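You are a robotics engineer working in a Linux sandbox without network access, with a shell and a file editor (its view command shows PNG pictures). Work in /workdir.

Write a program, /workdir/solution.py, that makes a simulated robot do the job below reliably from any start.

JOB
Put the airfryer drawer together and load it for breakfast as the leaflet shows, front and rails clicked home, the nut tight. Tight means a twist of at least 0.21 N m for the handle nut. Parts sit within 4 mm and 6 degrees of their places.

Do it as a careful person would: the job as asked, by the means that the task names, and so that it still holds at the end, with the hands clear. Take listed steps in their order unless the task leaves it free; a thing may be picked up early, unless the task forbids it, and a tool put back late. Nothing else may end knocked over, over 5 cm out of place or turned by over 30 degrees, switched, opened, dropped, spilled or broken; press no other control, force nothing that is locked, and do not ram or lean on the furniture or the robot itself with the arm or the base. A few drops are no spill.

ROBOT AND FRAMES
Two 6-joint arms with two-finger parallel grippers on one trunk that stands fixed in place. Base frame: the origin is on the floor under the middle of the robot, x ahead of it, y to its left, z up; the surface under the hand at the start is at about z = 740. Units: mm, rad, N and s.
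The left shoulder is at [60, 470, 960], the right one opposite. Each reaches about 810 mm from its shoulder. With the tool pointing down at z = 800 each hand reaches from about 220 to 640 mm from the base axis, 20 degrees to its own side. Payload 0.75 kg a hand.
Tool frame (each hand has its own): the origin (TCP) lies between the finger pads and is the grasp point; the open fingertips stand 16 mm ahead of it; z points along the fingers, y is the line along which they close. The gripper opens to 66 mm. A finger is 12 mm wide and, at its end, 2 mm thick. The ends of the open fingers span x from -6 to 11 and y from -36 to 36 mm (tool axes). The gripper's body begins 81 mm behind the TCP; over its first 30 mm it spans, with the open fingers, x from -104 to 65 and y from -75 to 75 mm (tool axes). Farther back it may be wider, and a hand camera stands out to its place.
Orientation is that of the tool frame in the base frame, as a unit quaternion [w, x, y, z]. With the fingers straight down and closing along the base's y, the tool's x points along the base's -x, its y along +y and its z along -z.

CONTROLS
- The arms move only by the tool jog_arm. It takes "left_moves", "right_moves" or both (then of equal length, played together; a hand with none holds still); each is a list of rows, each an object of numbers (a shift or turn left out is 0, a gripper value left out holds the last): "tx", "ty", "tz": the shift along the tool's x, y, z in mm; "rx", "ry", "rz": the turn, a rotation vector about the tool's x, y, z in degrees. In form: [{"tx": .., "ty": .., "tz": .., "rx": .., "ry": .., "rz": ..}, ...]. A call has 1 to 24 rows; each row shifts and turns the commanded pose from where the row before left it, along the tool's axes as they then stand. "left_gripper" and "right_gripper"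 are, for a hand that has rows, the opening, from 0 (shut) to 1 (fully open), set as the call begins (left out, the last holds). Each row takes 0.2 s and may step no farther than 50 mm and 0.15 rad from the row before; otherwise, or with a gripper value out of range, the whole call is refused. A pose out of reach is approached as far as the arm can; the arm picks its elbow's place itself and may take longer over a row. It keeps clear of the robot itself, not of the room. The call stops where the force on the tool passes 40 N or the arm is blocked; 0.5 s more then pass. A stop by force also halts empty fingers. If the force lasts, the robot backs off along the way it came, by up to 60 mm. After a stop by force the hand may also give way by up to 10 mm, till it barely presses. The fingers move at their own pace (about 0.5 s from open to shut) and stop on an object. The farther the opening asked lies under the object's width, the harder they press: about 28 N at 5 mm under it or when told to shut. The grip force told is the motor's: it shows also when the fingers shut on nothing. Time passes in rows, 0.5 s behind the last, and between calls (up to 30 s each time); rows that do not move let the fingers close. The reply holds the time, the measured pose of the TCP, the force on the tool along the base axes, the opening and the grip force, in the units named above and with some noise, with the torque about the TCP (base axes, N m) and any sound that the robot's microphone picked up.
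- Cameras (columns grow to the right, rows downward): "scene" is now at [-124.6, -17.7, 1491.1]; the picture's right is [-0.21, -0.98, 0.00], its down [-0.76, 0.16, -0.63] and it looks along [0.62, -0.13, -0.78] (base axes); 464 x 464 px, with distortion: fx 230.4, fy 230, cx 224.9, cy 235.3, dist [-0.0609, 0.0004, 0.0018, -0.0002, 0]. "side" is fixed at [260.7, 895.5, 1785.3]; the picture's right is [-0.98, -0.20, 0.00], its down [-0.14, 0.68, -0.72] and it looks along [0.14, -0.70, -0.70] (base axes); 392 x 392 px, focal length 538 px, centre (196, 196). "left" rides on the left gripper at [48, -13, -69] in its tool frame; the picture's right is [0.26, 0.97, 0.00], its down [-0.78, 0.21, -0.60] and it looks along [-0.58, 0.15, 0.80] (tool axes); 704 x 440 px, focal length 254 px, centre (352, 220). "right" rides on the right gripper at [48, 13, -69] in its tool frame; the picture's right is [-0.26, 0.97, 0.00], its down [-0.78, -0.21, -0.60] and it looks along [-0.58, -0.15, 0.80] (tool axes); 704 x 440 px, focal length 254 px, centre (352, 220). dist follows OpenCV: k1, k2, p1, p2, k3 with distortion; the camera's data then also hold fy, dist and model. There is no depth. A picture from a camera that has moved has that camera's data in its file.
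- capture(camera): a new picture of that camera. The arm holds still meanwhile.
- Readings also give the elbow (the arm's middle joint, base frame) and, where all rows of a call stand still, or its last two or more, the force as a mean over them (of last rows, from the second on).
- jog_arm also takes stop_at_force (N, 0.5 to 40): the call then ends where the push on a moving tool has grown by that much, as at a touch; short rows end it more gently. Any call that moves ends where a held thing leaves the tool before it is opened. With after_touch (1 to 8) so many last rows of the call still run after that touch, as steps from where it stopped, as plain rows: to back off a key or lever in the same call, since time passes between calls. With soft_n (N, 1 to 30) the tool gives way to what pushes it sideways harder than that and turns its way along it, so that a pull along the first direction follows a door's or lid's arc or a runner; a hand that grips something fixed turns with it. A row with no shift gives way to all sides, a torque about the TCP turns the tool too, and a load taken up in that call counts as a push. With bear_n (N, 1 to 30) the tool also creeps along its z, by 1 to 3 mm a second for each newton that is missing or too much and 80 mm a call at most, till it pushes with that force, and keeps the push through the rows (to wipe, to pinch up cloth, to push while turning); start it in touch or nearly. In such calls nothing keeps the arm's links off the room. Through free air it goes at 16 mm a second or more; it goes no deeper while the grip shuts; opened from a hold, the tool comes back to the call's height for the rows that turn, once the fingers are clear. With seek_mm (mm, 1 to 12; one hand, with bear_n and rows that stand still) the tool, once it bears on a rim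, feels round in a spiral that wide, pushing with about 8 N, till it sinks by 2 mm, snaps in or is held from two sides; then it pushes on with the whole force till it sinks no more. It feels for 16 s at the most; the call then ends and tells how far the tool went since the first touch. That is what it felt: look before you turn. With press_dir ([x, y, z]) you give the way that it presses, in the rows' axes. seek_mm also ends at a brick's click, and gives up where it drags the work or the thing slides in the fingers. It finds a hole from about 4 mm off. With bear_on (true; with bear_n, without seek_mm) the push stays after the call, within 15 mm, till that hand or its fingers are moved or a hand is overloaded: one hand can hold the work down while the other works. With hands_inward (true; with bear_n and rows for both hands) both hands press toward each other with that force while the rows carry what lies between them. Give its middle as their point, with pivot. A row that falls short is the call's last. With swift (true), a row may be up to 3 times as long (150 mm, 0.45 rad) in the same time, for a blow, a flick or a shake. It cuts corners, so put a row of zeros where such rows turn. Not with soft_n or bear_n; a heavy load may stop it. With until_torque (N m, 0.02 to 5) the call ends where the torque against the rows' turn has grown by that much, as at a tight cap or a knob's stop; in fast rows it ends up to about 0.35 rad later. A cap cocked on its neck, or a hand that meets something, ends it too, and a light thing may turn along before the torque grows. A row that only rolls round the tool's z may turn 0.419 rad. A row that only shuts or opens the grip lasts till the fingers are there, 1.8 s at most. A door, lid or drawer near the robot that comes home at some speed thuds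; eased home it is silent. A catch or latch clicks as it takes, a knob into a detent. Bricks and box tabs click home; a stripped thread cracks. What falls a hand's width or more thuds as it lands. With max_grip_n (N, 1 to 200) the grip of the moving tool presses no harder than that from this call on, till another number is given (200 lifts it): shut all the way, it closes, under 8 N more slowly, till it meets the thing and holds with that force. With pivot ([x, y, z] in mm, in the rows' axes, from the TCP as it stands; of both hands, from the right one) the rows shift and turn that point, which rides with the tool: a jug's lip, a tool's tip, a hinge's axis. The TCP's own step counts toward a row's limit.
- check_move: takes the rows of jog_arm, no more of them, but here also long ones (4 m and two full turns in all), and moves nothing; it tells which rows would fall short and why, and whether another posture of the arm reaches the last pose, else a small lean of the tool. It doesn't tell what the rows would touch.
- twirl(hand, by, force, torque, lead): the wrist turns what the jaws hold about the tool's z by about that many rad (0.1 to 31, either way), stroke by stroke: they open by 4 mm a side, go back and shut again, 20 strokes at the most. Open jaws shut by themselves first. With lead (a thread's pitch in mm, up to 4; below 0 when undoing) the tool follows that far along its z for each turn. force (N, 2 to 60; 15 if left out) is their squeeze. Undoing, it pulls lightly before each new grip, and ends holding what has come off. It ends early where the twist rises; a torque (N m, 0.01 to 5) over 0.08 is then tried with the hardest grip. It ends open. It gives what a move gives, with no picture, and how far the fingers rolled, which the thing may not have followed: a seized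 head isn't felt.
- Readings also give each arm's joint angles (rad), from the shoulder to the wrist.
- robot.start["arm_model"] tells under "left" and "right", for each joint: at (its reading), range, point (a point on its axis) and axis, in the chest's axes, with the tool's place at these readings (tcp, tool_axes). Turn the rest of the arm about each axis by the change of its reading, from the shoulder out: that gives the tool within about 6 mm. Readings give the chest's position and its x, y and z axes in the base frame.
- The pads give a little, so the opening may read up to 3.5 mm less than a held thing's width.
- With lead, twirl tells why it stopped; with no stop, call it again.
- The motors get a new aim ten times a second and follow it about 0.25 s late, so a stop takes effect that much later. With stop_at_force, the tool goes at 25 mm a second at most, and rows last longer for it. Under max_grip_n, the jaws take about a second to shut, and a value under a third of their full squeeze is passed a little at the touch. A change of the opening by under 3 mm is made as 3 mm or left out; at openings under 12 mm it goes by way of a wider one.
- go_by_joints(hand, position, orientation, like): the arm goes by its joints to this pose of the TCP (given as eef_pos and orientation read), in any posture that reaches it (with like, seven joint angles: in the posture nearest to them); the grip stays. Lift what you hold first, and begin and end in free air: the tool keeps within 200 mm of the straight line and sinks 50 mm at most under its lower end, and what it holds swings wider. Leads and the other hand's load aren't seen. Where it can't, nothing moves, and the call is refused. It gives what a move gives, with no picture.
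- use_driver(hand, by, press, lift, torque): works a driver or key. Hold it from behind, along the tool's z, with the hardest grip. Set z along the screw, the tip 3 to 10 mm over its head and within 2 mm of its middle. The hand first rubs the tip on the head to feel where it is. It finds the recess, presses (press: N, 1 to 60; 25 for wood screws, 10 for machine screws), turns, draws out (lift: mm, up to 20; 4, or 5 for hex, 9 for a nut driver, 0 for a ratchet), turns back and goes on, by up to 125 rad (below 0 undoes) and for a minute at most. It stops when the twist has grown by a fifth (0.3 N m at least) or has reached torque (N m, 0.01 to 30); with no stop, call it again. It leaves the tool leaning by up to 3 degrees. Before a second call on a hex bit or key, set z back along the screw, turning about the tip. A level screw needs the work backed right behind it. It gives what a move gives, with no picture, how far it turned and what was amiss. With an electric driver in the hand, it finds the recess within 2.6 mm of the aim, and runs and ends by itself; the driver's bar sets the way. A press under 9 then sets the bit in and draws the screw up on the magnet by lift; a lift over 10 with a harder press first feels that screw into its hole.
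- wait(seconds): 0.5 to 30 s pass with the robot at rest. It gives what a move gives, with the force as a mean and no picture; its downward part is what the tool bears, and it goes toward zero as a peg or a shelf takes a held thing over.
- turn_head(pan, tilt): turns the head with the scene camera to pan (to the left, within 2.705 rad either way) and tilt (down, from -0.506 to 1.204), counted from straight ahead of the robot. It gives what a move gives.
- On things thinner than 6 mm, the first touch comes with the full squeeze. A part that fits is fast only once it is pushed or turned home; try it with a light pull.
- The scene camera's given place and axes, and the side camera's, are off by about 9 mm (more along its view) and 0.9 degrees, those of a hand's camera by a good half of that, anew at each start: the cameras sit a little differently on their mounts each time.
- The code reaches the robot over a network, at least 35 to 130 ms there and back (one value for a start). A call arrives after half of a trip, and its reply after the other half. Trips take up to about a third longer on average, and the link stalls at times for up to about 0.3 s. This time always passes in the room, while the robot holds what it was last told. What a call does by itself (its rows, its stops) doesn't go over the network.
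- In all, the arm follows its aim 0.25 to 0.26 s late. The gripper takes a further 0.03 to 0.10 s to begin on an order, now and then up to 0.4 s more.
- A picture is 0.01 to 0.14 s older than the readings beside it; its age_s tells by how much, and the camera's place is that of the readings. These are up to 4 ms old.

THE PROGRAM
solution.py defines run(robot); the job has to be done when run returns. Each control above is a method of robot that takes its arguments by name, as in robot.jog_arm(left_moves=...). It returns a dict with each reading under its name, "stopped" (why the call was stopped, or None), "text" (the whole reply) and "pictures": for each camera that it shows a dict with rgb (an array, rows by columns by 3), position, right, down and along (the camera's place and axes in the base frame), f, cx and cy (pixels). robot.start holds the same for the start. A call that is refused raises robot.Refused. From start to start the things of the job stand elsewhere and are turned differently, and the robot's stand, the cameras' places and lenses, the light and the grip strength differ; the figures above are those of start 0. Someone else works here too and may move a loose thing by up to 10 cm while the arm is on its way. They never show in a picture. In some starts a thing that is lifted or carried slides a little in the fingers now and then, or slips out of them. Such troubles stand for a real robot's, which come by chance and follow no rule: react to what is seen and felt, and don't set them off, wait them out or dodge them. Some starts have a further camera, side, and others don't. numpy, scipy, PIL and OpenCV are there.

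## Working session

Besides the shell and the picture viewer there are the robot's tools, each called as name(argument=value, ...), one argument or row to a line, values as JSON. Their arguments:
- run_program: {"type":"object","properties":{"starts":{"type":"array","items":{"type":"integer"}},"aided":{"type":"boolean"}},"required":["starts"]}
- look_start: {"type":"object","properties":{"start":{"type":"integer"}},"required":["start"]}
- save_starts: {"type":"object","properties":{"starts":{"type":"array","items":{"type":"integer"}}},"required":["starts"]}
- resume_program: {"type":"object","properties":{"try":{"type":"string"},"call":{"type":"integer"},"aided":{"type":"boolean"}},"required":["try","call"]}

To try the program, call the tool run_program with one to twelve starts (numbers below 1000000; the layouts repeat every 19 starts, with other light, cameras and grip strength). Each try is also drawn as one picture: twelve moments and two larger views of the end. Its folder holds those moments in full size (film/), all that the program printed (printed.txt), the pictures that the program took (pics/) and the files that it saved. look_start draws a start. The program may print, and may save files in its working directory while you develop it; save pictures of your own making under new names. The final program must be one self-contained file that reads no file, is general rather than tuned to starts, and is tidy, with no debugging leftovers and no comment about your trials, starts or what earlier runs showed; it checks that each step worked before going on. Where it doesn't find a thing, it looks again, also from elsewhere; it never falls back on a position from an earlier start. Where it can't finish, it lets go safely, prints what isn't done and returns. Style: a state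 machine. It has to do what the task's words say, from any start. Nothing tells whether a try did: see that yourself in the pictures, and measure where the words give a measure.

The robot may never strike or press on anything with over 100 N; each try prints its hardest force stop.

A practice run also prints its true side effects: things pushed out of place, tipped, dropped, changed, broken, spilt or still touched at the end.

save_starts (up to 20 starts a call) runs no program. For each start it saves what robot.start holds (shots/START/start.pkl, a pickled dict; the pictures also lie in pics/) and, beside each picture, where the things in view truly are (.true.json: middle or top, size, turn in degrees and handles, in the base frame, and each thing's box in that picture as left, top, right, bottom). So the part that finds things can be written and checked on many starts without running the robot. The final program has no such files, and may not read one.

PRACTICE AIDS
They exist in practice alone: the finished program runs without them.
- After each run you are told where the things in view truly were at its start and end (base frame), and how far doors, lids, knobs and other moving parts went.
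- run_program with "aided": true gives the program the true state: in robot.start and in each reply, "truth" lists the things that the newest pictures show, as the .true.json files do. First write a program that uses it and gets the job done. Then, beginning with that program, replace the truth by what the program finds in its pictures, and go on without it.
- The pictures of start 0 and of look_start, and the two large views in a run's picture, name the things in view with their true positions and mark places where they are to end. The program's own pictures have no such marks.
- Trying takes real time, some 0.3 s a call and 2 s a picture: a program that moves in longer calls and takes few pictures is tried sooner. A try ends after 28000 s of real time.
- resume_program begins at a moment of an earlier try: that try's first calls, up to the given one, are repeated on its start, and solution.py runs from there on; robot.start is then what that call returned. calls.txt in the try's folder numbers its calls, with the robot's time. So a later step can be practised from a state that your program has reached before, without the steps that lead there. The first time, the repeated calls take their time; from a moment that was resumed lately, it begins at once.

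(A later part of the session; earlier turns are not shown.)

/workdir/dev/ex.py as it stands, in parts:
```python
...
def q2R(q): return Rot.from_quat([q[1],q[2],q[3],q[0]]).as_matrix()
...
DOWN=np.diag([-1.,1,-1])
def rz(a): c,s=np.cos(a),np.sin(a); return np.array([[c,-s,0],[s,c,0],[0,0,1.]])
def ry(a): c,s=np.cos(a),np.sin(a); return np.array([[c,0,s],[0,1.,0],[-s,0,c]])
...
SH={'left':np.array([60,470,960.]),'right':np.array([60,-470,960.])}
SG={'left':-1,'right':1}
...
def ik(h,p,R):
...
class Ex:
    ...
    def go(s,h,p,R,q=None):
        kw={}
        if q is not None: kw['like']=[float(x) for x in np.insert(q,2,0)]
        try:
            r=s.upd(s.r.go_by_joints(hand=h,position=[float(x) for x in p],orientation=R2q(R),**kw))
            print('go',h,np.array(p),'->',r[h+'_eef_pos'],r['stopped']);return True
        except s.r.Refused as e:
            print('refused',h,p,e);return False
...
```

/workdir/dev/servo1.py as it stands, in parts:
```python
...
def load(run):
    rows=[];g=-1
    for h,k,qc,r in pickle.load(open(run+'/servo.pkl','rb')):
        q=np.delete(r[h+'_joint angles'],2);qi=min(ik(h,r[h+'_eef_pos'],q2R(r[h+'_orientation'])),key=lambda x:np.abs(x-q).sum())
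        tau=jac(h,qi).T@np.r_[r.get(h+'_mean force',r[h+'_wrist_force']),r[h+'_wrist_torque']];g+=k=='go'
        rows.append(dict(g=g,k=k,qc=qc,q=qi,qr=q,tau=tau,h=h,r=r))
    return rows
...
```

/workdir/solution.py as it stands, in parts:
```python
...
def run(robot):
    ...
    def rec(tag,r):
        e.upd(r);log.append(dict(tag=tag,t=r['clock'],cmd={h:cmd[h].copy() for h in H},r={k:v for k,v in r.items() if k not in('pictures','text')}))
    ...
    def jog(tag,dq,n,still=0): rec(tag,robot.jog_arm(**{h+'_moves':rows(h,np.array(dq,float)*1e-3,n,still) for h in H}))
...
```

run_program(
  starts=[1,2,3],
)

```text
start 1: the program ran to its end; ended at 637 s after 340 calls; force stops 0; side effects: none; picture: runs/008_start1/film.png
truly, at the start (base frame, mm): fryer pan middle [545.0, -61.0, 789.0], turned -90.0 degrees; drawer handle middle [415.0, -230.0, 757.0], turned -90.0 degrees; crisper plate middle [559.0, 236.0, 773.0], turned 88.0 degrees; teal egg mould middle [330.0, 223.0, 768.0], turned 18.0 degrees; orange egg mould middle [330.0, 355.0, 768.0], turned 148.0 degrees; orange egg mould middle [406.0, 274.0, 768.0], turned -96.0 degrees; teal egg mould middle [504.0, 490.0, 760.0], turned 124.0 degrees; sausage spit middle [486.0, -355.0, 763.0], turned -90.0 degrees; sausage spit middle [486.0, -395.0, 763.0], turned -90.0 degrees; sausage spit middle [486.0, -435.0, 763.0], turned -90.0 degrees; sausage spit middle [486.0, -475.0, 763.0], turned -90.0 degrees; drawer front middle [550.0, -254.0, 790.0], turned -90.0 degrees; handle nut middle [371.0, -212.0, 755.0], turned -100.0 degrees; notched rail middle [415.0, -50.0, 761.0], turned -90.0 degrees; notched rail middle [363.0, -50.0, 761.0], turned -90.0 degrees; white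 kitchen board middle [490.0, -70.0, 755.0], turned -90.0 degrees
truly, at the end (base frame, mm): fryer pan middle [545.0, -61.0, 789.0], turned -90.0 degrees; drawer handle middle [415.0, -230.0, 757.0], turned -90.0 degrees; crisper plate middle [559.0, 236.0, 773.0], turned 88.0 degrees; teal egg mould middle [330.0, 223.0, 768.0], turned 18.0 degrees; orange egg mould middle [330.0, 355.0, 768.0], turned 148.0 degrees; orange egg mould middle [406.0, 274.0, 768.0], turned -96.0 degrees; teal egg mould middle [504.0, 490.0, 760.0], turned 124.0 degrees; sausage spit middle [486.0, -355.0, 763.0], turned -90.0 degrees; sausage spit middle [486.0, -395.0, 763.0], turned -90.0 degrees; sausage spit middle [486.0, -435.0, 763.0], turned -90.0 degrees; sausage spit middle [486.0, -475.0, 763.0], turned -90.0 degrees; drawer front middle [550.0, -254.0, 790.0], turned -90.0 degrees; handle nut middle [371.0, -212.0, 755.0], turned -100.0 degrees; notched rail middle [415.0, -50.0, 761.0], turned -90.0 degrees; notched rail middle [363.0, -50.0, 761.0], turned -90.0 degrees; white kitchen board middle [490.0, -70.0, 755.0], turned -90.0 degrees
go left [400 400 930] -> [398.7, 399.4, 922.1] None
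go right [ 400 -400  930] -> [398.2, -399.3, 922.5] None
go left [420 130 900] -> [415.9, 134.1, 891.0] None
go right [ 420 -130  900] -> [415.7, -133.8, 891.2] None
go left [520 110 950] -> [516.8, 110.0, 927.6] None
go right [ 520 -110  950] -> [516.9, -110.5, 928.1] None
go left [ 300  200 1100] -> [303.7, 198.1, 1090.5] None
go right [ 300 -200 1100] -> [304.2, -199.0, 1091.2] None

start 2: the program ran to its end; ended at 642 s after 340 calls; force stops 0; side effects: none; picture: runs/008_start2/film.png
truly, at the start (base frame, mm): fryer pan middle [588.0, -123.0, 789.0], turned 131.0 degrees; drawer handle middle [416.0, -290.0, 757.0], turned -88.0 degrees; crisper plate middle [599.0, 175.0, 769.0], turned 176.0 degrees; teal egg mould middle [322.0, 49.0, 768.0], turned -21.0 degrees; orange egg mould middle [321.0, 221.0, 768.0], turned -70.0 degrees; orange egg mould middle [475.0, 300.0, 768.0], turned -176.0 degrees; teal egg mould middle [479.0, 380.0, 760.0], turned 146.0 degrees; sausage spit middle [491.0, -413.0, 763.0], turned -88.0 degrees; sausage spit middle [493.0, -453.0, 763.0], turned -88.0 degrees; sausage spit middle [494.0, -493.0, 763.0], turned -88.0 degrees; sausage spit middle [495.0, -533.0, 763.0], turned -88.0 degrees; drawer front middle [552.0, -310.0, 790.0], turned -88.0 degrees; handle nut middle [343.0, -303.0, 755.0], turned 43.0 degrees; notched rail middle [411.0, -110.0, 761.0], turned -88.0 degrees; notched rail middle [359.0, -112.0, 761.0], turned -88.0 degrees; white kitchen board middle [486.0, -128.0, 755.0], turned -88.0 degrees
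truly, at the end (base frame, mm): fryer pan middle [588.0, -123.0, 789.0], turned 131.0 degrees; drawer handle middle [416.0, -290.0, 757.0], turned -88.0 degrees; crisper plate middle [599.0, 175.0, 769.0], turned 176.0 degrees; teal egg mould middle [322.0, 49.0, 768.0], turned -21.0 degrees; orange egg mould middle [321.0, 221.0, 768.0], turned -70.0 degrees; orange egg mould middle [475.0, 300.0, 768.0], turned -176.0 degrees; teal egg mould middle [479.0, 380.0, 760.0], turned 146.0 degrees; sausage spit middle [491.0, -413.0, 763.0], turned -88.0 degrees; sausage spit middle [493.0, -453.0, 763.0], turned -88.0 degrees; sausage spit middle [494.0, -493.0, 763.0], turned -88.0 degrees; sausage spit middle [495.0, -533.0, 763.0], turned -88.0 degrees; drawer front middle [552.0, -310.0, 790.0], turned -88.0 degrees; handle nut middle [343.0, -303.0, 755.0], turned 43.0 degrees; notched rail middle [411.0, -110.0, 761.0], turned -88.0 degrees; notched rail middle [359.0, -112.0, 761.0], turned -88.0 degrees; white kitchen board middle [486.0, -128.0, 755.0], turned -88.0 degrees
go left [400 400 930] -> [398.8, 398.5, 921.5] None
go right [ 400 -400  930] -> [398.4, -398.1, 922.0] None
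go left [420 130 900] -> [415.4, 134.0, 890.8] None
go right [ 420 -130  900] -> [415.0, -133.5, 891.1] None
go left [520 110 950] -> [516.6, 111.1, 927.9] None
go right [ 520 -110  950] -> [517.6, -111.1, 927.8] None
go left [ 300  200 1100] -> [303.1, 198.3, 1090.7] None
go right [ 300 -200 1100] -> [304.3, -198.5, 1091.5] None

start 3: the program ran to its end; ended at 645 s after 340 calls; force stops 0; side effects: none; picture: runs/008_start3/film.png
truly, at the start (base frame, mm): fryer pan middle [623.0, -132.0, 789.0], turned 96.0 degrees; drawer handle middle [315.0, -375.0, 755.0], turned 106.0 degrees; crisper plate middle [589.0, 145.0, 773.0], turned 146.0 degrees; teal egg mould middle [360.0, 281.0, 768.0], turned 158.0 degrees; orange egg mould middle [327.0, 155.0, 768.0], turned 35.0 degrees; orange egg mould middle [409.0, 185.0, 768.0], turned 164.0 degrees; teal egg mould middle [482.0, 335.0, 768.0], turned -140.0 degrees; sausage spit middle [486.0, -398.0, 763.0], turned -90.0 degrees; sausage spit middle [486.0, -438.0, 763.0], turned -90.0 degrees; sausage spit middle [486.0, -478.0, 763.0], turned -90.0 degrees; sausage spit middle [486.0, -518.0, 763.0], turned -90.0 degrees; drawer front middle [550.0, -297.0, 790.0], turned -90.0 degrees; handle nut middle [358.0, -273.0, 755.0], turned -90.0 degrees; notched rail middle [414.0, -93.0, 761.0], turned -90.0 degrees; notched rail middle [355.0, -78.0, 753.0], turned -100.0 degrees; white kitchen board middle [489.0, -113.0, 755.0], turned -90.0 degrees
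truly, at the end (base frame, mm): fryer pan middle [623.0, -132.0, 789.0], turned 96.0 degrees; drawer handle middle [315.0, -375.0, 755.0], turned 106.0 degrees; crisper plate middle [589.0, 145.0, 773.0], turned 146.0 degrees; teal egg mould middle [360.0, 281.0, 768.0], turned 158.0 degrees; orange egg mould middle [327.0, 155.0, 768.0], turned 35.0 degrees; orange egg mould middle [409.0, 185.0, 768.0], turned 164.0 degrees; teal egg mould middle [482.0, 335.0, 768.0], turned -140.0 degrees; sausage spit middle [486.0, -398.0, 763.0], turned -90.0 degrees; sausage spit middle [486.0, -438.0, 763.0], turned -90.0 degrees; sausage spit middle [486.0, -478.0, 763.0], turned -90.0 degrees; sausage spit middle [486.0, -518.0, 763.0], turned -90.0 degrees; drawer front middle [550.0, -297.0, 790.0], turned -90.0 degrees; handle nut middle [358.0, -273.0, 755.0], turned -90.0 degrees; notched rail middle [414.0, -93.0, 761.0], turned -90.0 degrees; notched rail middle [355.0, -78.0, 753.0], turned -100.0 degrees; white kitchen board middle [489.0, -113.0, 755.0], turned -90.0 degrees
go left [400 400 930] -> [398.6, 399.4, 921.6] None
go right [ 400 -400  930] -> [398.4, -398.6, 922.9] None
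go left [420 130 900] -> [416.3, 133.9, 890.8] None
go right [ 420 -130  900] -> [415.6, -134.0, 890.7] None
go left [520 110 950] -> [516.0, 110.5, 927.0] None
go right [ 520 -110  950] -> [517.0, -109.9, 928.7] None
go left [ 300  200 1100] -> [303.9, 199.1, 1090.9] None
go right [ 300 -200 1100] -> [303.8, -198.8, 1091.0] None
```

```bash
cd /workdir; cat > dev/servo2.py <<'E'
import sys;sys.path.insert(0,'/workdir/dev')
from ex import *
np.set_printoptions(precision=1,suppress=True,linewidth=190)
def qof(h,r):
    q0=np.delete(np.array(r[h+'_joint angles']),2);o=ik(h,r[h+'_eef_pos'],q2R(r[h+'_orientation']));return min(o,key=lambda q:abs(q-q0).max()),q0
if __name__=='__main__':
  L=pickle.load(open('/workdir/runs/008_start1/servo.pkl','rb'))
  for l in L:
    if l['tag'][0] in sys.argv[1] and 'rnd' not in l['tag'] and 'back' not in l['tag']:
        print(l['tag'].ljust(10),'%6.1f'%l['t'],*[(l['cmd'][h]-qof(h,l['r'])[0])*1e3 for h in('right','left')],np.array(l['r']['right_wrist_force']))
E
python3 dev/servo2.py 1
```

```text
1 go        163.0 [ -1.5  -3.8 -24.4   2.8   7.7   0.8] [ -0.   -8.  -17.5   1.2   1.3   0.8] [-9.9 -9.5 -0.6]
1 w0.5      164.1 [ -1.3  -5.1 -22.4   2.8   7.1   0.9] [  0.7  -7.8 -17.4  -0.7   1.8   2.1] [-8.6 -9.1  0.1]
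1 w1        165.7 [ -0.6  -5.4 -21.4   0.8   7.2   2.2] [  0.6  -8.5 -16.1  -0.7   1.3   2. ] [-9.1 -8.9 -0.5]
1 w2        168.3 [ -0.1  -6.7 -20.    0.8   7.    2.8] [  0.7  -9.2 -14.7  -0.7   0.5   2.1] [-6.5 -6.4  0.4]
1 w4        172.8 [  0.1  -7.9 -17.9   0.9   6.1   2.9] [  0.5  -9.1 -14.8   0.1   2.4   1.7] [-5.6 -5.2  0.2]
1 w8        181.4 [ -0.1  -9.6 -15.    0.8   4.9   2.7] [ -0.8 -12.1  -9.9   2.   -0.3  -2.1] [-3.6 -3.5  0.6]
1 ramp1     182.9 [ 2.4 -7.3 -6.4  5.   8.3  5.3] [ 0.5 -6.  -2.5  4.5  3.3 -0.4] [ 0.3 -0.4  2.8]
1 w0.5      184.0 [ 2.1 -9.6 -3.9  3.1  4.6  1.8] [ 0.2 -5.2 -8.3  0.8  5.5 -2. ] [ 0.4 -2.   2.8]
1 w1        185.6 [ 2.1 -9.  -4.6  3.   4.7  1.8] [  0.2  -4.6 -10.3   0.7   7.   -1.9] [ 0.2 -0.7  1.7]
1 w2        188.1 [ 1.9 -8.6 -6.8  3.   6.5  1.6] [-0.3 -6.5 -9.3  1.7  5.2 -2.8] [-1.8 -2.3  1.6]
1 w4        192.7 [ 1.6 -9.4 -8.1  2.1  6.7  1.7] [-0.1 -7.7 -9.4  0.1  2.7 -1.4] [-2.  -1.4  2. ]
1 w8        201.3 [  0.7 -13.2  -6.1   2.2   4.1   0.7] [  0.6  -7.5 -12.9  -0.5   4.1   1.5] [-0.7 -1.6  1.6]
1 w16       217.9 [  0.3 -13.9  -9.1   1.3   5.9   0.7] [ -0.4 -11.1 -10.8  -0.4   1.3   0.5] [ 0.3 -0.6  1. ]
1 ramp-1    219.2 [ -4.9 -36.5 -11.7   1.8  -6.4  -6.1] [ -1.9 -33.  -17.8  -5.8  -0.8  -0.8] [ 0.9  0.  -5. ]
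1 w0.5      220.3 [ -4.5 -37.5  -7.8   1.8  -9.2  -5.7] [ -1.8 -34.2 -12.8  -5.8  -4.6  -0.7] [-0.7  0.5 -4.3]
1 w1        221.9 [ -3.9 -36.3  -8.1   0.7  -7.6  -4.8] [ -1.6 -34.3 -10.9  -5.   -4.6  -0.7] [ 1.2  1.8 -4.1]
1 w2        224.5 [ -4.5 -33.8  -8.    2.6  -0.2  -4.1] [ -1.1 -31.1 -13.1  -5.4  -1.1  -0.2] [ 7.   6.7 -3. ]
1 w4        229.1 [ -3.3 -30.7 -10.2   1.5   1.5  -4.4] [ -1.3 -29.2 -12.2   0.1  -1.7  -0.1] [ 4.8  6.  -2.9]
1 w8        237.7 [ -2.8 -28.8  -8.5   2.3  -0.2  -4.1] [ -1.2 -28.6  -7.1   0.8  -5.4  -0.2] [ 4.8  5.5 -1.5]
1 w16       254.2 [ -0.6 -23.9 -10.7   0.    2.2  -1.3] [ -0.9 -23.7  -7.2   1.2  -4.   -0.1] [ 2.8  3.  -1.5]
1 step1     255.0 [  2.4 -21.7  -6.    3.4  -0.1   1.6] [  2.4 -21.   -3.7   3.5  -3.1   3.4] [ 0.6  0.2 -1. ]
1 step1     255.8 [  5.4 -18.8  -3.2   2.9   0.3   3. ] [  5.5 -17.7  -1.2   1.8  -0.2   6.1] [4.  2.4 1. ]
1 step1     256.6 [  5.4 -15.  -11.    1.6   8.4   7. ] [  2.9 -15.    0.2   5.8   2.1   5.1] [7.2 3.9 0.9]
1 step1     257.4 [  5.2 -13.   -6.8   4.    4.9   6.9] [  4.4 -12.1  -0.1   4.8  -0.7   7.7] [2.1 2.1 1.8]
1 step1     258.2 [ 6.2 -9.9 -4.2  3.8  0.9  8.9] [ 4.9 -9.1  0.1  2.6 -1.6  7.9] [-2.1 -2.7  1.7]
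1 step1     258.9 [ 6.6 -9.  -0.8  1.6 -1.1 10.8] [ 6.3 -8.6  0.3  1.4 -2.6  6. ] [0.4 0.4 3.4]
1 step1     259.8 [ 3.7 -8.9 -3.6  1.2 -1.2  7.1] [ 6.6 -8.8 -1.   0.3 -1.2  7.7] [-2.2 -2.2  2. ]
1 step1     260.6 [ 6.  -7.9  0.6  0.6 -0.3  8.6] [  5.6 -10.7  -1.2   1.2  -4.5   8.1] [0.4 0.8 3.3]
1 step1     261.4 [  3.5 -11.4   1.5   3.1  -3.7   4.4] [ 5.5 -9.3 -1.4  0.3  0.3  7.3] [-0.3 -1.9  3.1]
1 step1     262.2 [  6.2 -10.2   3.9   2.5  -1.2   6.4] [ 7.6 -6.7 -2.7  0.8  2.5 10.3] [-0.1 -0.5  2.1]
1 step1     263.0 [ 4.4 -9.8  2.8  2.8 -1.5  5.4] [ 5.6 -8.9  0.9  3.8  1.3  8.2] [1.3 0.4 2.3]
1 step1     263.8 [ 3.2 -8.1 -2.2  3.9  2.8  5. ] [ 5.4 -5.9 -3.7  5.5  5.8  2.2] [-0.2 -1.1  3.1]
1 step-1    264.6 [ -0.7 -13.8  -3.4   2.1  -6.3   0.6] [  1.2 -11.5  -4.9   1.   -4.5  -1.6] [-3.7 -3.8  0.4]
1 step-1    265.4 [ -3.1 -17.4  -5.6   3.4  -0.4  -1.1] [ -1.6 -15.3  -5.4  -2.   -9.2  -4.5] [-0.2  0.6  1.7]
1 step-1    266.1 [ -6.4 -20.4  -8.2   0.1   0.8  -4.3] [ -3.1 -17.9  -9.1   0.5  -1.   -1.2] [1.5 1.6 0.3]
1 step-1    266.9 [ -4.3 -23.1 -11.7  -1.5  -0.4  -2.6] [ -3.3 -20.8 -12.2  -3.4  -1.5  -2.9] [ 0.6  0.8 -1.8]
1 step-1    267.7 [ -5.6 -25.9 -15.1   1.1  -1.1  -5.6] [ -5.  -23.8 -14.5   0.1  -1.3  -4.7] [-2.2 -1.  -4. ]
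1 step-1    268.5 [ -2.4 -29.9 -13.9  -2.3  -4.7  -2.3] [ -4.1 -26.  -14.   -3.9  -1.5  -3.5] [-1.6 -0.4 -3.6]
1 step-1    269.3 [ -4.9 -33.1  -6.    0.3  -5.5  -7.4] [ -3.1 -28.7  -9.6  -3.4  -4.8  -6.3] [-3.3 -1.8 -4.5]
1 step-1    270.1 [ -3.2 -36.2  -8.4  -3.4  -6.5  -5.5] [ -4.  -31.7  -9.4  -4.6  -7.3  -7.8] [-1.7 -0.6 -5.2]
1 step-1    270.9 [ -5.7 -37.8  -7.4  -1.2  -8.3  -9.6] [ -5.6 -34.5 -11.6  -2.1  -4.7  -4.7] [-0.2  0.8 -4.1]
1 step-1    271.6 [ -5.  -36.1  -7.7  -0.7  -6.8  -1. ] [ -5.1 -36.9  -9.1   0.2  -7.4  -5.9] [ 3.4  5.3 -3.8]
1 step-1    272.4 [ -2.5 -36.3  -9.7  -2.2  -5.6   1.1] [ -2.6 -34.6  -9.6  -2.7  -2.8  -3.4] [ 0.5  0.1 -5.7]
1 step-1    273.2 [ -4.8 -36.8 -10.2  -2.   -6.2  -0.4] [ -5.1 -35.8 -13.5  -1.4  -1.9  -7.2] [ 0.2  0.8 -4.5]
```

```bash
cd /workdir; cat > /tmp/a.py <<'E'
import sys;sys.path.insert(0,'/workdir/dev')
from servo2 import *
L=pickle.load(open('/workdir/runs/008_start1/servo.pkl','rb'));h='right'
for l in L:
    if l['tag'][0] in '1' and 'rnd' not in l['tag'] and 'back' not in l['tag'] and l['t']<266:
        q,q0=qof(h,l['r']);p,R=fk(h,q0);r=l['r']
        print(l['tag'].ljust(10),'%6.1f'%l['t'],(l['cmd'][h]-q0)*1e3,np.array(r[h+'_eef_pos']),p-r[h+'_eef_pos'],Rot.from_matrix(R@q2R(r[h+'_orientation']).T).as_rotvec()*1e3,r[h+'_orientation'])
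print(L[5]['r'].keys())
E
python3 /tmp/a.py
```

```text
1 go        163.0 [ -0.2  -5.5 -23.6   2.    5.7   2. ] [ 415.7 -133.8  891.2] [ 0.1 -0.6 -0.6] [-1.5  2.7 -0.3] [-0.009, -0.371, 0.929, -0.005]
1 w0.5      164.1 [ -0.2  -5.5 -21.6   2.    5.7   2. ] [ 416.  -133.6  891.1] [ 0.2 -0.4  0. ] [-0.1  1.2 -0.3] [-0.009, -0.371, 0.929, -0.005]
1 w1        165.7 [ -0.2  -7.5 -21.6   2.    5.7   2. ] [ 416.2 -133.4  891.2] [-0.1 -0.7 -1.1] [-3.4  2.  -0.3] [-0.009, -0.371, 0.929, -0.004]
1 w2        168.3 [ -0.2  -7.5 -19.6   2.    5.7   2. ] [ 416.6 -133.4  891. ] [-0.  -0.3 -0.3] [-2.   0.5 -0.3] [-0.009, -0.371, 0.929, -0.004]
1 w4        172.8 [ -0.2  -7.5 -17.6   2.    5.7   2. ] [ 416.9 -133.2  891. ] [ 0.1 -0.1  0.3] [-0.6 -1.  -0.3] [-0.009, -0.371, 0.929, -0.004]
1 w8        181.4 [ -0.2  -9.5 -16.6   0.    5.7   2. ] [ 417.2 -132.8  891. ] [-0.4 -0.1 -0.4] [ 0.1  1.1 -0.9] [-0.009, -0.371, 0.929, -0.004]
1 ramp1     182.9 [ 2.8 -7.5 -4.6  5.   5.7  7. ] [ 385.5 -128.9  865.1] [ 0.2 -0.1  0.4] [-0.6  0.9  1.4] [-0.064, -0.365, 0.929, -0.01]
1 w0.5      184.0 [ 2.8 -9.5 -5.6  3.   5.7  3. ] [ 385.  -128.7  864.7] [ 0.  -0.4 -0.4] [-0.2  0.4  0.4] [-0.066, -0.363, 0.929, -0.01]
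1 w1        185.6 [ 2.8 -9.5 -5.6  3.   5.7  3. ] [ 384.9 -128.8  864.8] [ 0.1 -0.3 -0.5] [-0.2  0.4  0.4] [-0.066, -0.363, 0.929, -0.01]
1 w2        188.1 [ 0.8 -9.5 -5.6  3.   5.7  3. ] [ 384.6 -128.9  864.4] [-0.3  0.4 -0.1] [-0.2  0.4  2.4] [-0.066, -0.363, 0.929, -0.01]
1 w4        192.7 [  0.8 -10.5  -5.6   2.    5.7   2. ] [ 384.1 -129.   863.7] [0.  0.6 0.1] [ 0.4 -0.2  1.1] [-0.067, -0.363, 0.929, -0.01]
1 w8        201.3 [  0.8 -12.5  -7.6   2.    4.7   2. ] [ 383.6 -128.9  862.5] [-0.2 -0.2 -0.1] [0.1 0.4 1. ] [-0.069, -0.363, 0.929, -0.011]
1 w16       217.9 [ -1.2 -14.5  -9.6   2.    4.7   2. ] [ 382.9 -129.1  861.4] [-0.7  0.  -0.4] [-2.   1.3  3. ] [-0.07, -0.363, 0.929, -0.011]
1 ramp-1    219.2 [ -4.2 -36.5 -10.6  -0.   -8.3  -3. ] [ 413.3 -133.5  878.8] [-0.  -0.   0.3] [0.8 1.8 1.8] [-0.025, -0.369, 0.929, -0.011]
1 w0.5      220.3 [ -4.2 -36.5  -9.6   2.   -8.3  -3. ] [ 413.8 -133.3  879.4] [-0.  -0.3 -0. ] [ 0.1 -0.2  2.4] [-0.025, -0.369, 0.929, -0.011]
1 w1        221.9 [ -4.2 -36.5  -7.6   2.   -8.3  -3. ] [ 414.1 -133.1  879.9] [ 0.1 -0.1  0. ] [-1.1 -0.5  2.4] [-0.024, -0.369, 0.929, -0.01]
1 w2        224.5 [ -4.2 -33.5  -7.6   2.   -2.3  -3. ] [ 415.4 -132.   881.1] [-0.2 -0.2  0.2] [-0.5  1.5  0.5] [-0.019, -0.37, 0.929, -0.009]
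1 w4        229.1 [ -2.2 -31.5  -7.6   2.   -1.3  -3. ] [ 415.6 -132.3  882. ] [ 0.6 -0.4  0.3] [-1.   0.4  0.4] [-0.018, -0.369, 0.929, -0.008]
1 w8        237.7 [ -2.2 -29.5  -7.6  -0.   -1.3  -2. ] [ 416.1 -132.4  883.4] [-0.1  0.1 -0.1] [1.  2.2 0.8] [-0.017, -0.369, 0.929, -0.008]
1 w16       254.2 [ -0.2 -24.5  -9.6  -0.   -1.3  -2. ] [ 416.7 -132.7  885.2] [-0.2 -0.5 -0. ] [-2.1  2.3 -1.2] [-0.015, -0.369, 0.929, -0.006]
1 step1     255.0 [  2.8 -21.5  -4.6   3.   -1.3   1. ] [ 416.3 -133.2  885.3] [0.2 0.  0.5] [ 0.5 -0.  -1.2] [-0.017, -0.369, 0.929, -0.007]
1 step1     255.8 [  5.8 -18.5  -3.6   3.   -2.3   4. ] [ 415.4 -133.1  885.2] [-0.3 -0.6  0.1] [-1.9  1.9  0.5] [-0.019, -0.368, 0.93, -0.006]
1 step1     256.6 [  6.8 -15.5  -8.6   2.    4.7   7. ] [ 412.3 -132.9  882.6] [ 0.5 -0.6  0.4] [-1.6  1.  -1.3] [-0.022, -0.369, 0.929, -0.005]
1 step1     257.4 [  4.8 -12.5  -5.6   5.    3.7   7. ] [ 410.4 -132.4  882.5] [0.1 0.1 0.6] [-0.4 -1.   0.7] [-0.025, -0.369, 0.929, -0.006]
1 step1     258.2 [ 7.8 -9.5 -2.6  3.  -0.3 10. ] [ 408.2 -132.3  882.5] [ 0.7 -0.3  0.6] [ 1.2 -0.1 -0.8] [-0.029, -0.369, 0.929, -0.006]
1 step1     258.9 [ 6.8 -8.5 -1.6  2.  -0.3 11. ] [ 405.9 -131.4  881.7] [ 0.1 -0.2 -0. ] [ 0.  -0.6  0.1] [-0.033, -0.369, 0.929, -0.005]
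1 step1     259.8 [ 2.8 -8.5 -2.6  2.  -2.3  5. ] [ 401.6 -130.7  878.8] [-0.1  0.3  0.4] [-0.5 -0.8 -0.9] [-0.039, -0.368, 0.929, -0.006]
1 step1     260.6 [ 5.8 -7.5  0.4  1.  -1.3  8. ] [ 400.7 -130.1  878.2] [-0.2 -0.2  0.1] [-0.9  0.3 -0.3] [-0.041, -0.367, 0.929, -0.005]
1 step1     261.4 [ 3.8 -9.5  0.4  4.  -1.3  6. ] [ 397.  -129.9  874.6] [ 0.5 -0.   0.6] [ 1.8 -2.9  1.5] [-0.048, -0.366, 0.929, -0.008]
1 step1     262.2 [ 6.8 -8.5  1.4  2.  -0.3  9. ] [ 396.1 -129.6  873.6] [-0.1 -0.4  0.1] [0.7 0.3 1.8] [-0.05, -0.365, 0.929, -0.007]
1 step1     263.0 [ 4.8 -9.5  2.4  3.  -1.3  7. ] [ 392.6 -129.1  871.4] [ 0.1 -0.2  0. ] [ 0.  -0.1  1.2] [-0.055, -0.365, 0.929, -0.008]
1 step1     263.8 [ 1.8 -9.5  2.4  5.  -1.3  6. ] [ 389.3 -129.1  868.7] [0.  0.6 0.6] [-1.3  0.   2.9] [-0.059, -0.365, 0.929, -0.009]
1 step-1    264.6 [ -1.2 -14.5  -0.6   2.   -9.3   3. ] [ 388.5 -129.6  868. ] [-0.   0.3  0.5] [-0.3  0.9  2.9] [-0.062, -0.365, 0.929, -0.011]
1 step-1    265.4 [ -4.2 -17.5  -3.6   4.   -4.3  -0. ] [ 390.7 -129.   867.7] [-0.4  0.2  0.5] [-1.7  1.1  2.5] [-0.057, -0.366, 0.929, -0.011]
dict_keys(['stopped', 'clock', 'left_eef_pos', 'left_orientation', 'left_wrist_force', 'left_mean force', 'left_wrist_torque', 'left_grip_width', 'left_grip_force', 'left_joint angles', 'left_elbow', 'right_eef_pos', 'right_orientation', 'right_wrist_force', 'right_mean force', 'right_wrist_torque', 'right_grip_width', 'right_grip_force', 'right_joint angles', 'right_elbow', 'chest position', 'chest axes', 'head pan, tilt'])
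```

```bash
cd /workdir; cat > /tmp/a.py <<'E'
import sys;sys.path.insert(0,'/workdir/dev')
from servo2 import *
L=pickle.load(open('/workdir/runs/008_start2/servo.pkl','rb'));h='right';pp=None
for l in L:
    if l['tag'][0] in '0' and 'rnd' not in l['tag'] and 'back' not in l['tag']:
        q,q0=qof(h,l['r']);r=l['r'];p,R=fk(h,l['cmd'][h]);P=np.array(r[h+'_eef_pos'])
        print(l['tag'].ljust(10),'%6.1f'%l['t'],(l['cmd'][h]-q0)*1e3,p-P,Rot.from_matrix(R@q2R(r[h+'_orientation']).T).as_rotvec()*1e3,(l['cmd']['left']-qof('left',l['r'])[1])*1e3)
E
python3 /tmp/a.py
```

```text
0 go          3.4 [ -8.  -24.6   1.3   3.   -3.1 -10. ] [ 1.6 -1.9  8. ] [  8.6 -25.3   4.7] [ -5.  -24.6   1.3  -0.   -5.1  -5. ]
0 w0.5        4.5 [ -8.  -22.6  -0.7   3.   -3.1 -10. ] [ 1.9 -1.8  8.1] [  8.4 -23.3   2.7] [ -5.  -24.6   1.3  -0.   -5.1  -5. ]
0 w1          6.1 [ -6.  -22.6  -2.7   3.   -3.1 -10. ] [ 2.  -1.7  8.1] [  8.6 -25.3   2.7] [ -5.  -24.6   1.3  -0.   -5.1  -5. ]
0 w2          8.7 [ -6.  -20.6  -2.7   3.   -1.1 -10. ] [ 2.2 -1.4  8.3] [  8.6 -25.3   2.7] [ -5.  -22.6  -0.7  -0.   -5.1  -5. ]
0 w4         13.3 [ -5.  -20.6  -3.7   3.   -1.1  -9. ] [ 2.4 -0.9  8.3] [  8.4 -23.3   2.7] [ -5.  -22.6  -0.7  -0.   -5.1  -3. ]
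0 w8         21.9 [ -5.  -19.6  -5.7   3.   -1.1  -9. ] [ 2.7 -0.3  8. ] [  8.4 -23.3   4.7] [ -3.  -20.6  -2.7  -0.   -5.1  -3. ]
0 ramp1      23.3 [ 6.  -5.6 -0.7  3.   3.9  7. ] [-1.   2.6  1.9] [ 2.6  0.1 -1.3] [ 2.  -3.6 -0.7  5.   3.9 -0. ]
0 w0.5       24.4 [ 6.  -5.6 -0.7  3.   3.9  5. ] [-0.7  2.5  2.2] [ 2.8 -1.9 -1.4] [ 2.  -3.6 -2.7  3.  -0.1 -0. ]
0 w1         26.0 [ 6.  -5.6 -2.7  3.   3.9  5. ] [-0.2  2.4  2.5] [ 2.9 -3.9 -1.4] [ 2.  -3.6 -2.7  3.  -0.1 -0. ]
0 w2         28.6 [ 6.  -6.6 -2.7  3.   3.9  5. ] [0.2 2.3 2.8] [ 3.1 -5.9 -1.4] [ 0.  -5.6 -3.7  3.  -0.1 -0. ]
0 w4         33.1 [ 4.  -6.6 -3.7  3.   1.9  5. ] [0.5 2.3 3.2] [ 3.1 -6.  -1.6] [ 0.  -5.6 -3.7  2.  -0.1 -0. ]
0 w8         41.8 [ 4.  -8.6 -5.7  3.   1.9  5. ] [1.5 1.9 4.1] [  3.5 -10.   -1.6] [ 0.  -5.6 -5.7  2.  -0.1 -0. ]
0 w16        58.4 [ 2.  -8.6 -7.7  2.   1.9  3. ] [2.2 2.  4.8] [  5.8 -13.8  -1.8] [-1.  -6.6 -5.7  2.  -0.1 -0. ]
0 ramp-1     59.8 [ -3.  -22.6 -12.7  -5.   -6.1   2. ] [ 6.6 -0.7 11.3] [  2.1 -40.   -1.3] [ -3.  -22.6 -14.7  -2.   -5.1   2. ]
0 w0.5       60.9 [ -3.  -22.6 -10.7  -2.   -6.1   2. ] [ 6.  -0.2 10.9] [  5.8 -37.6  -3.3] [ -3.  -22.6 -12.7  -0.   -3.1   2. ]
0 w1         62.5 [ -3.  -22.6 -10.7  -2.   -6.1   2. ] [ 5.7 -0.2 10.5] [  5.8 -37.6  -3.3] [ -3.  -20.6 -12.7  -0.   -3.1   2. ]
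0 w2         65.0 [ -3.  -20.6  -8.7  -2.   -5.1   2. ] [ 4.8 -0.3 10. ] [  5.4 -33.6  -1.3] [ -3.  -20.6 -10.7  -0.   -3.1   2. ]
0 w4         69.6 [ -1.  -20.6  -7.7  -2.   -5.1   2. ] [ 4.3 -0.2  9.1] [  5.4 -33.6  -1.3] [ -3.  -20.6  -8.7  -0.   -3.1   2. ]
0 w8         78.2 [ -1.  -19.6  -5.7  -2.   -5.1   2. ] [ 3.4 -0.1  8. ] [  5.  -29.6  -1.3] [ -1.  -19.6  -7.7  -0.   -3.1   2. ]
0 w16        94.8 [ -1.  -17.6  -3.7  -2.   -5.1   2. ] [2.9 0.2 6.5] [  2.4 -23.9  -1.3] [ -1.  -15.6  -5.7   2.   -1.1  -0. ]
0 step1      95.6 [  2.  -14.6  -0.7   1.   -0.1   5. ] [0.6 1.2 4.8] [  3.  -12.5  -2.6] [  2.  -12.6  -2.7   5.   -0.1   3. ]
0 step1      96.4 [  3.  -11.6   0.3   1.    0.9   6. ] [-0.3  1.3  3.9] [ 2.2 -7.3 -1.9] [ 5.  -9.6 -1.7  1.   0.9  6. ]
0 step1      97.3 [ 3.  -8.6 -1.7 -0.   0.9  6. ] [0.1 1.  3.1] [-0.1 -8.3 -1.1] [ 3.  -6.6  1.3  4.  -3.1  4. ]
0 step1      98.1 [ 0.  -5.6 -0.7  3.  -0.1  5. ] [-0.   1.1  1.7] [ 4.9 -2.5 -4.5] [ 6.  -5.6  1.3  2.  -3.1  7. ]
0 step1      98.9 [ 3.  -2.6 -6.7  1.   2.9  6. ] [1.6 1.8 2.6] [ 0.7 -5.7 -1.8] [ 5.  -5.6  0.3  5.  -2.1  6. ]
0 step1      99.7 [ 1.  -2.6 -3.7  4.  -1.1  6. ] [1.1 1.6 1.8] [ 4.2 -6.  -5.2] [ 6.  -4.6  3.3  1.  -4.1  9. ]
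0 step1     100.6 [ 2.   0.4 -5.7  2.   1.9  5. ] [1.6 1.1 1.9] [ 3.5 -4.8 -2.5] [ 6.  -6.6  5.3  4.  -6.1  9. ]
0 step1     101.7 [ 4.  -0.6 -4.7  3.   3.9  7. ] [0.1 1.8 1.4] [ 2.3  0.3 -4. ] [ 7.  -7.6  2.3 -0.  -3.1  8. ]
0 step1     102.5 [ 3.  -6.6 -1.7  6.  -0.1  3. ] [0.1 2.1 1.9] [ 6.1 -4.  -1.5] [ 3.  -6.6  2.3  3.  -0.1  6. ]
0 step1     103.3 [ 3.  -4.6 -5.7  4.   2.9  4. ] [0.7 1.8 2.7] [ 3.4 -5.  -0.8] [ 3.  -3.6 -1.7  6.   2.9 -3. ]
0 step1     104.1 [ 2.  -3.6 -2.7  5.   1.9  3. ] [-0.2  1.7  1.8] [ 5.9  0.6 -4.3] [ 6.  -5.6 -0.7 -0.  -0.1 -0. ]
0 step1     104.9 [ 3.  -0.6 -2.7 -1.   1.9  6. ] [0.6 1.2 1. ] [-2.6 -2.9 -1.2] [ 0.  -2.6 -4.7  3.   1.9  3. ]
0 step-1    105.7 [ 0.  -5.6 -7.7 -2.  -5.1  3. ] [3.3 0.9 3.5] [  1.6 -15.9  -0.1] [-3.  -8.6 -7.7  2.  -5.1 -2. ]
0 step-1    106.5 [ -3.  -10.6  -8.7   2.   -6.1  -1. ] [4.8 1.2 5.2] [  9.1 -22.5  -1.1] [ -6.  -11.6 -10.7  -0.   -6.1  -5. ]
0 step-1    107.3 [ -6.  -13.6 -11.7   1.   -9.1  -4. ] [6.6 0.1 6.8] [  8.7 -29.9   0.3] [ -7.  -14.6  -9.7   1.   -6.1  -8. ]
0 step-1    108.1 [ -7.  -16.6 -11.7   1.   -5.1  -7. ] [ 5.8 -0.5  7.5] [  7.6 -31.3   1.7] [ -7.  -17.6  -7.7   1.   -9.1  -9. ]
0 step-1    109.0 [ -8.  -19.6 -12.7   2.   -5.1 -10. ] [ 7.  -1.1  9.2] [ 10.5 -34.4   1. ] [  1.  -20.6  -8.7  -2.   -5.1  -0. ]
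0 step-1    109.8 [ -6.  -20.6 -15.7  -1.   -1.1  -8. ] [ 6.8 -0.4 11. ] [  7.4 -36.    4.4] [ -2.  -20.6 -10.7   2.   -6.1  -3. ]
0 step-1    110.6 [ -7.  -23.6 -11.7   1.   -4.1  -6. ] [ 6.  -0.7 10.7] [  9.9 -37.   -2.2] [  0.  -23.6  -9.7  -1.   -9.1   1. ]
0 step-1    111.4 [ -5.  -24.6 -12.7   0.   -7.1  -4. ] [ 6.9 -0.2 11.1] [  8.9 -42.4  -0.9] [ -3.  -24.6  -7.7   0.  -12.1  -0. ]
0 step-1    112.2 [ -1.  -18.6 -15.7  -3.   -1.1  -1. ] [ 6.1 -0.  10.3] [  4.6 -34.    4.7] [ -3.  -18.6 -10.7  -1.   -8.1  -0. ]
0 step-1    113.0 [ -4.  -21.6 -13.7  -1.   -6.1  -4. ] [ 6.8  0.  11. ] [  7.4 -39.    2.1] [ -6.  -21.6 -11.7  -1.   -9.1  -1. ]
0 step-1    113.8 [ -7.  -23.6 -11.7   1.   -9.1  -7. ] [ 6.5 -1.  11.1] [  9.8 -40.    1.4] [ -9.  -21.6 -12.7   1.   -3.1  -4. ]
0 step-1    114.6 [ -3.  -22.6 -12.7  -2.  -10.1  -3. ] [ 6.6  0.3 10.7] [  6.4 -43.6   2.7] [-10.  -22.6  -8.7   2.   -8.1  -7. ]
```

```bash
cd /workdir; cat > /tmp/a.py <<'E'
import sys;sys.path.insert(0,'/workdir/dev')
from servo2 import *
np.set_printoptions(precision=2)
for run in('008_start1','008_start2','008_start3'):
 L=pickle.load(open(f'/workdir/runs/{run}/servo.pkl','rb'))
 for h in('right','left'):
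  rows=[]
  for a,b in zip(L,L[1:]):
    if 'rnd' in b['tag'] or 'back' in b['tag']:
        qa,qb=qof(h,a['r'])[1],qof(h,b['r'])[1];n=int(b['tag'][-1])
        rows.append((int(b['tag'][0]),n,qb,(qb-qa)*1e3,(b['cmd'][h]-qb)*1e3,(b['cmd'][h]-a['cmd'][h])*1e3))
  for j in range(6):
    o=[]
    for P in range(4):
        m=[(r[4][j],np.sign(r[3][j])) for r in rows if r[0]==P and abs(r[3][j])>5];e,s=np.array(m).T
        p,n=e[s>0],e[s<0];o.append('%6.1f %4.1f (%3.1f)'%((p.mean()+n.mean())/2,(p.mean()-n.mean())/2,np.r_[p-p.mean(),n-n.mean()].std()))
    print(run[-1],h[0],j,*o,sep=' | ')
for P in range(4):
    q=[r[2] for r in rows if r[0]==P][0];print(P,q,np.sin(q[1]+.196),np.sin(q[1]+q[2]),np.sin(q[1]+q[2]+q[4]))
E
python3 /tmp/a.py
```

```text
1 | r | 0 |    0.7  4.9 (1.7) |   -0.1  4.4 (1.6) |   -0.2  4.0 (1.9) |   -0.3  4.9 (1.8)
1 | r | 1 |  -11.3  8.8 (1.7) |  -20.6 12.7 (3.0) |  -22.3 13.1 (1.8) |   -9.7 10.2 (2.0)
1 | r | 2 |   -7.8  6.0 (1.8) |   -6.2  4.4 (4.6) |   -9.5  5.7 (3.2) |  -10.5  4.9 (4.5)
1 | r | 3 |    1.1  0.6 (1.8) |    1.7  2.9 (2.1) |    2.3  1.5 (3.1) |    1.5  2.5 (1.9)
1 | r | 4 |   -3.9  1.1 (2.8) |   -3.1  0.8 (2.9) |   -4.8  2.0 (4.2) |   -2.0  1.2 (3.6)
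1 | r | 5 |    1.9  3.3 (3.3) |    0.4  4.5 (3.9) |    0.9  0.3 (3.1) |   -0.1  5.6 (2.3)
1 | l | 0 |    0.5  3.2 (1.4) |    0.9  4.3 (1.5) |   -0.3  4.0 (1.4) |   -0.7  5.0 (2.2)
1 | l | 1 |  -12.1  9.1 (2.2) |  -21.3 13.8 (2.0) |  -21.8 13.1 (2.1) |  -10.7  8.9 (2.9)
1 | l | 2 |   -8.1  7.9 (1.4) |   -8.9  6.0 (2.3) |  -10.6  5.3 (3.5) |  -10.8  5.9 (4.4)
1 | l | 3 |    1.0  2.3 (2.5) |    0.8  2.5 (2.4) |   -0.5  1.3 (3.0) |    0.6  2.7 (2.0)
1 | l | 4 |   -2.6  1.2 (2.6) |   -1.6  1.2 (3.8) |   -3.4  1.0 (3.1) |   -1.0  0.9 (2.1)
1 | l | 5 |    1.1  5.1 (3.6) |    1.9  5.2 (2.5) |    0.1  3.6 (3.4) |   -1.5  5.0 (2.9)
2 | r | 0 |    0.5  4.4 (1.5) |    0.7  4.3 (1.5) |   -0.5  3.8 (2.0) |   -0.9  4.3 (1.5)
2 | r | 1 |  -10.8  8.9 (2.5) |  -26.4 15.9 (4.1) |  -22.7 12.5 (2.4) |  -10.8  8.6 (2.0)
2 | r | 2 |   -7.9  8.4 (3.0) |   -5.1  3.4 (5.7) |   -9.3  7.5 (3.5) |   -7.0  7.2 (3.8)
2 | r | 3 |    1.9  2.4 (2.3) |    1.1  2.9 (2.2) |    1.3  0.7 (3.5) |    0.7  2.8 (1.6)
2 | r | 4 |   -4.1  1.2 (2.7) |   -3.1 -0.1 (4.7) |   -4.4  2.8 (3.4) |   -2.7  2.2 (3.7)
2 | r | 5 |   -0.4  6.2 (2.8) |    1.6  5.2 (2.9) |   -0.1  4.3 (4.8) |    0.6  5.9 (2.0)
2 | l | 0 |   -0.7  3.8 (2.3) |    1.1  4.8 (1.8) |   -0.7  3.7 (1.1) |    0.7  4.8 (2.4)
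2 | l | 1 |  -12.3  8.8 (2.3) |  -22.1 12.7 (1.8) |  -22.4 14.2 (2.0) |  -10.7  9.7 (2.3)
2 | l | 2 |   -7.0  7.0 (2.9) |   -5.5  5.9 (3.1) |  -10.7  4.3 (4.3) |  -12.1  7.7 (3.6)
2 | l | 3 |   -0.7  1.6 (3.4) |    0.5  2.5 (2.0) |    0.9  1.8 (3.6) |   -0.1  2.5 (1.7)
2 | l | 4 |   -4.0  1.3 (3.3) |   -3.5 -0.5 (3.6) |   -3.3  0.2 (4.5) |   -1.6  1.6 (3.1)
2 | l | 5 |    0.6  2.7 (4.3) |    1.5  5.7 (2.4) |    0.7  3.6 (4.8) |    0.1  6.4 (2.8)
3 | r | 0 |    0.2  3.9 (2.3) |    0.9  4.5 (1.5) |    0.3  4.6 (1.6) |   -0.5  5.3 (1.9)
3 | r | 1 |  -11.4  9.5 (1.9) |  -22.6 12.2 (1.2) |  -21.1 12.9 (2.4) |  -11.9  9.7 (1.9)
3 | r | 2 |   -8.0  7.9 (2.5) |   -5.7  5.3 (3.9) |  -10.8  5.5 (3.7) |  -12.5  8.1 (1.3)
3 | r | 3 |    1.6  2.3 (1.8) |    0.8  3.5 (1.9) |    0.2  2.2 (3.0) |    0.1  3.1 (2.6)
3 | r | 4 |   -3.9  0.6 (2.9) |   -3.0  1.4 (4.3) |   -4.3  1.2 (3.6) |   -1.5  1.4 (2.4)
3 | r | 5 |    0.4  4.4 (3.5) |    1.1  4.7 (2.7) |    2.0  2.8 (3.1) |    0.9  5.1 (2.9)
3 | l | 0 |    0.9  6.3 (1.1) |    0.7  5.3 (1.4) |    0.8  4.8 (1.1) |   -0.5  5.8 (1.8)
3 | l | 1 |  -12.2  8.6 (2.1) |  -19.9 13.7 (1.8) |  -21.2 12.5 (1.7) |  -11.6  8.7 (2.0)
3 | l | 2 |   -7.9  5.5 (2.5) |   -7.7  3.9 (4.5) |  -11.4  5.5 (3.2) |  -12.8  5.7 (2.2)
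3 | l | 3 |   -0.0  1.7 (1.6) |    0.4  2.2 (1.7) |   -0.6  1.2 (3.3) |    0.9  2.9 (1.3)
3 | l | 4 |   -4.2  1.9 (3.2) |   -2.3  1.9 (4.4) |   -3.0  2.0 (3.8) |   -1.2  0.9 (2.7)
3 | l | 5 |    1.9  3.6 (3.3) |    1.5  3.5 (3.1) |    1.1  1.6 (4.0) |    1.2  3.9 (2.1)
0 [0.21 0.07 1.97 0.   1.13 0.  ] 0.2648033627184314 0.8923803810758695 -0.031402183185055145
1 [0.75 0.59 1.32 0.02 1.28 0.01] 0.7046998387701807 0.9456516163851956 -0.04539174433577762
2 [ 0.66  0.52  1.33 -0.    0.81  0.01] 0.6525918068542752 0.9626411325529621 0.47203054128988226
3 [ 0.85  0.03  1.44 -0.01  1.71  0.  ] 0.22408104452317695 0.9944087866785504 -0.03739862294429586
```

```bash
cd /workdir; python3 - <<'E'
s=open('solution.py').read()
i=s.index("    rng=np")
s=s[:i]+'''    for P,(x,y,z,t) in enumerate(((430,250,930,0),)):
        for h in H:
            s=-SG[h];p=np.array([x,s*y,z]);a=np.arctan2(p[1]-SH[h][1],p[0]-60);R=rz(a)@ry(-t*D)@DOWN
            q=min(ik(h,p,R),key=lambda q:abs(q[3]));e.go(h,p,R,q);cmd[h]=q
        rec(f'{P} go',e.last)
        rec('w',robot.wait(seconds=30))
        for k in range(10): jog('zero',[0]*6,1)
        for k in range(10): jog('tiny',[.02]*6,1)
        for k in range(24): jog('waist',[1,0,0,0,0,0],1)
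        for k in range(16): jog('pitch',[0,0,0,0,1,0],1)
        for k in range(16): jog('pitchS',[0,0,0,0,-1,0],1,4)
        for k in range(12): jog('shoulderS',[0,4,0,0,0,0],1,4)
    pickle.dump(log,open('servo.pkl','wb'))
'''
open('solution.py','w').write(s)
E
```

```text
(no output)
```

run_program(
  starts=[1],
)

```text
start 1: the program ran to its end; ended at 125 s after 91 calls; force stops 0; side effects: none; picture: runs/009_start1/film.png
truly, at the start (base frame, mm): fryer pan middle [545.0, -61.0, 789.0], turned -90.0 degrees; drawer handle middle [415.0, -230.0, 757.0], turned -90.0 degrees; crisper plate middle [559.0, 236.0, 773.0], turned 88.0 degrees; teal egg mould middle [330.0, 223.0, 768.0], turned 18.0 degrees; orange egg mould middle [330.0, 355.0, 768.0], turned 148.0 degrees; orange egg mould middle [406.0, 274.0, 768.0], turned -96.0 degrees; teal egg mould middle [504.0, 490.0, 760.0], turned 124.0 degrees; sausage spit middle [486.0, -355.0, 763.0], turned -90.0 degrees; sausage spit middle [486.0, -395.0, 763.0], turned -90.0 degrees; sausage spit middle [486.0, -435.0, 763.0], turned -90.0 degrees; sausage spit middle [486.0, -475.0, 763.0], turned -90.0 degrees; drawer front middle [550.0, -254.0, 790.0], turned -90.0 degrees; handle nut middle [371.0, -212.0, 755.0], turned -100.0 degrees; notched rail middle [415.0, -50.0, 761.0], turned -90.0 degrees; notched rail middle [363.0, -50.0, 761.0], turned -90.0 degrees; white kitchen board middle [490.0, -70.0, 755.0], turned -90.0 degrees
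truly, at the end (base frame, mm): fryer pan middle [545.0, -61.0, 789.0], turned -90.0 degrees; drawer handle middle [415.0, -230.0, 757.0], turned -90.0 degrees; crisper plate middle [559.0, 236.0, 773.0], turned 88.0 degrees; teal egg mould middle [330.0, 223.0, 768.0], turned 18.0 degrees; orange egg mould middle [330.0, 355.0, 768.0], turned 148.0 degrees; orange egg mould middle [406.0, 274.0, 768.0], turned -96.0 degrees; teal egg mould middle [504.0, 490.0, 760.0], turned 124.0 degrees; sausage spit middle [486.0, -355.0, 763.0], turned -90.0 degrees; sausage spit middle [486.0, -395.0, 763.0], turned -90.0 degrees; sausage spit middle [486.0, -435.0, 763.0], turned -90.0 degrees; sausage spit middle [486.0, -475.0, 763.0], turned -90.0 degrees; drawer front middle [550.0, -254.0, 790.0], turned -90.0 degrees; handle nut middle [371.0, -212.0, 755.0], turned -100.0 degrees; notched rail middle [415.0, -50.0, 761.0], turned -90.0 degrees; notched rail middle [363.0, -50.0, 761.0], turned -90.0 degrees; white kitchen board middle [490.0, -70.0, 755.0], turned -90.0 degrees
go left [430 250 930] -> [428.1, 250.2, 916.6] None
go right [ 430 -250  930] -> [428.7, -250.0, 926.8] None
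```

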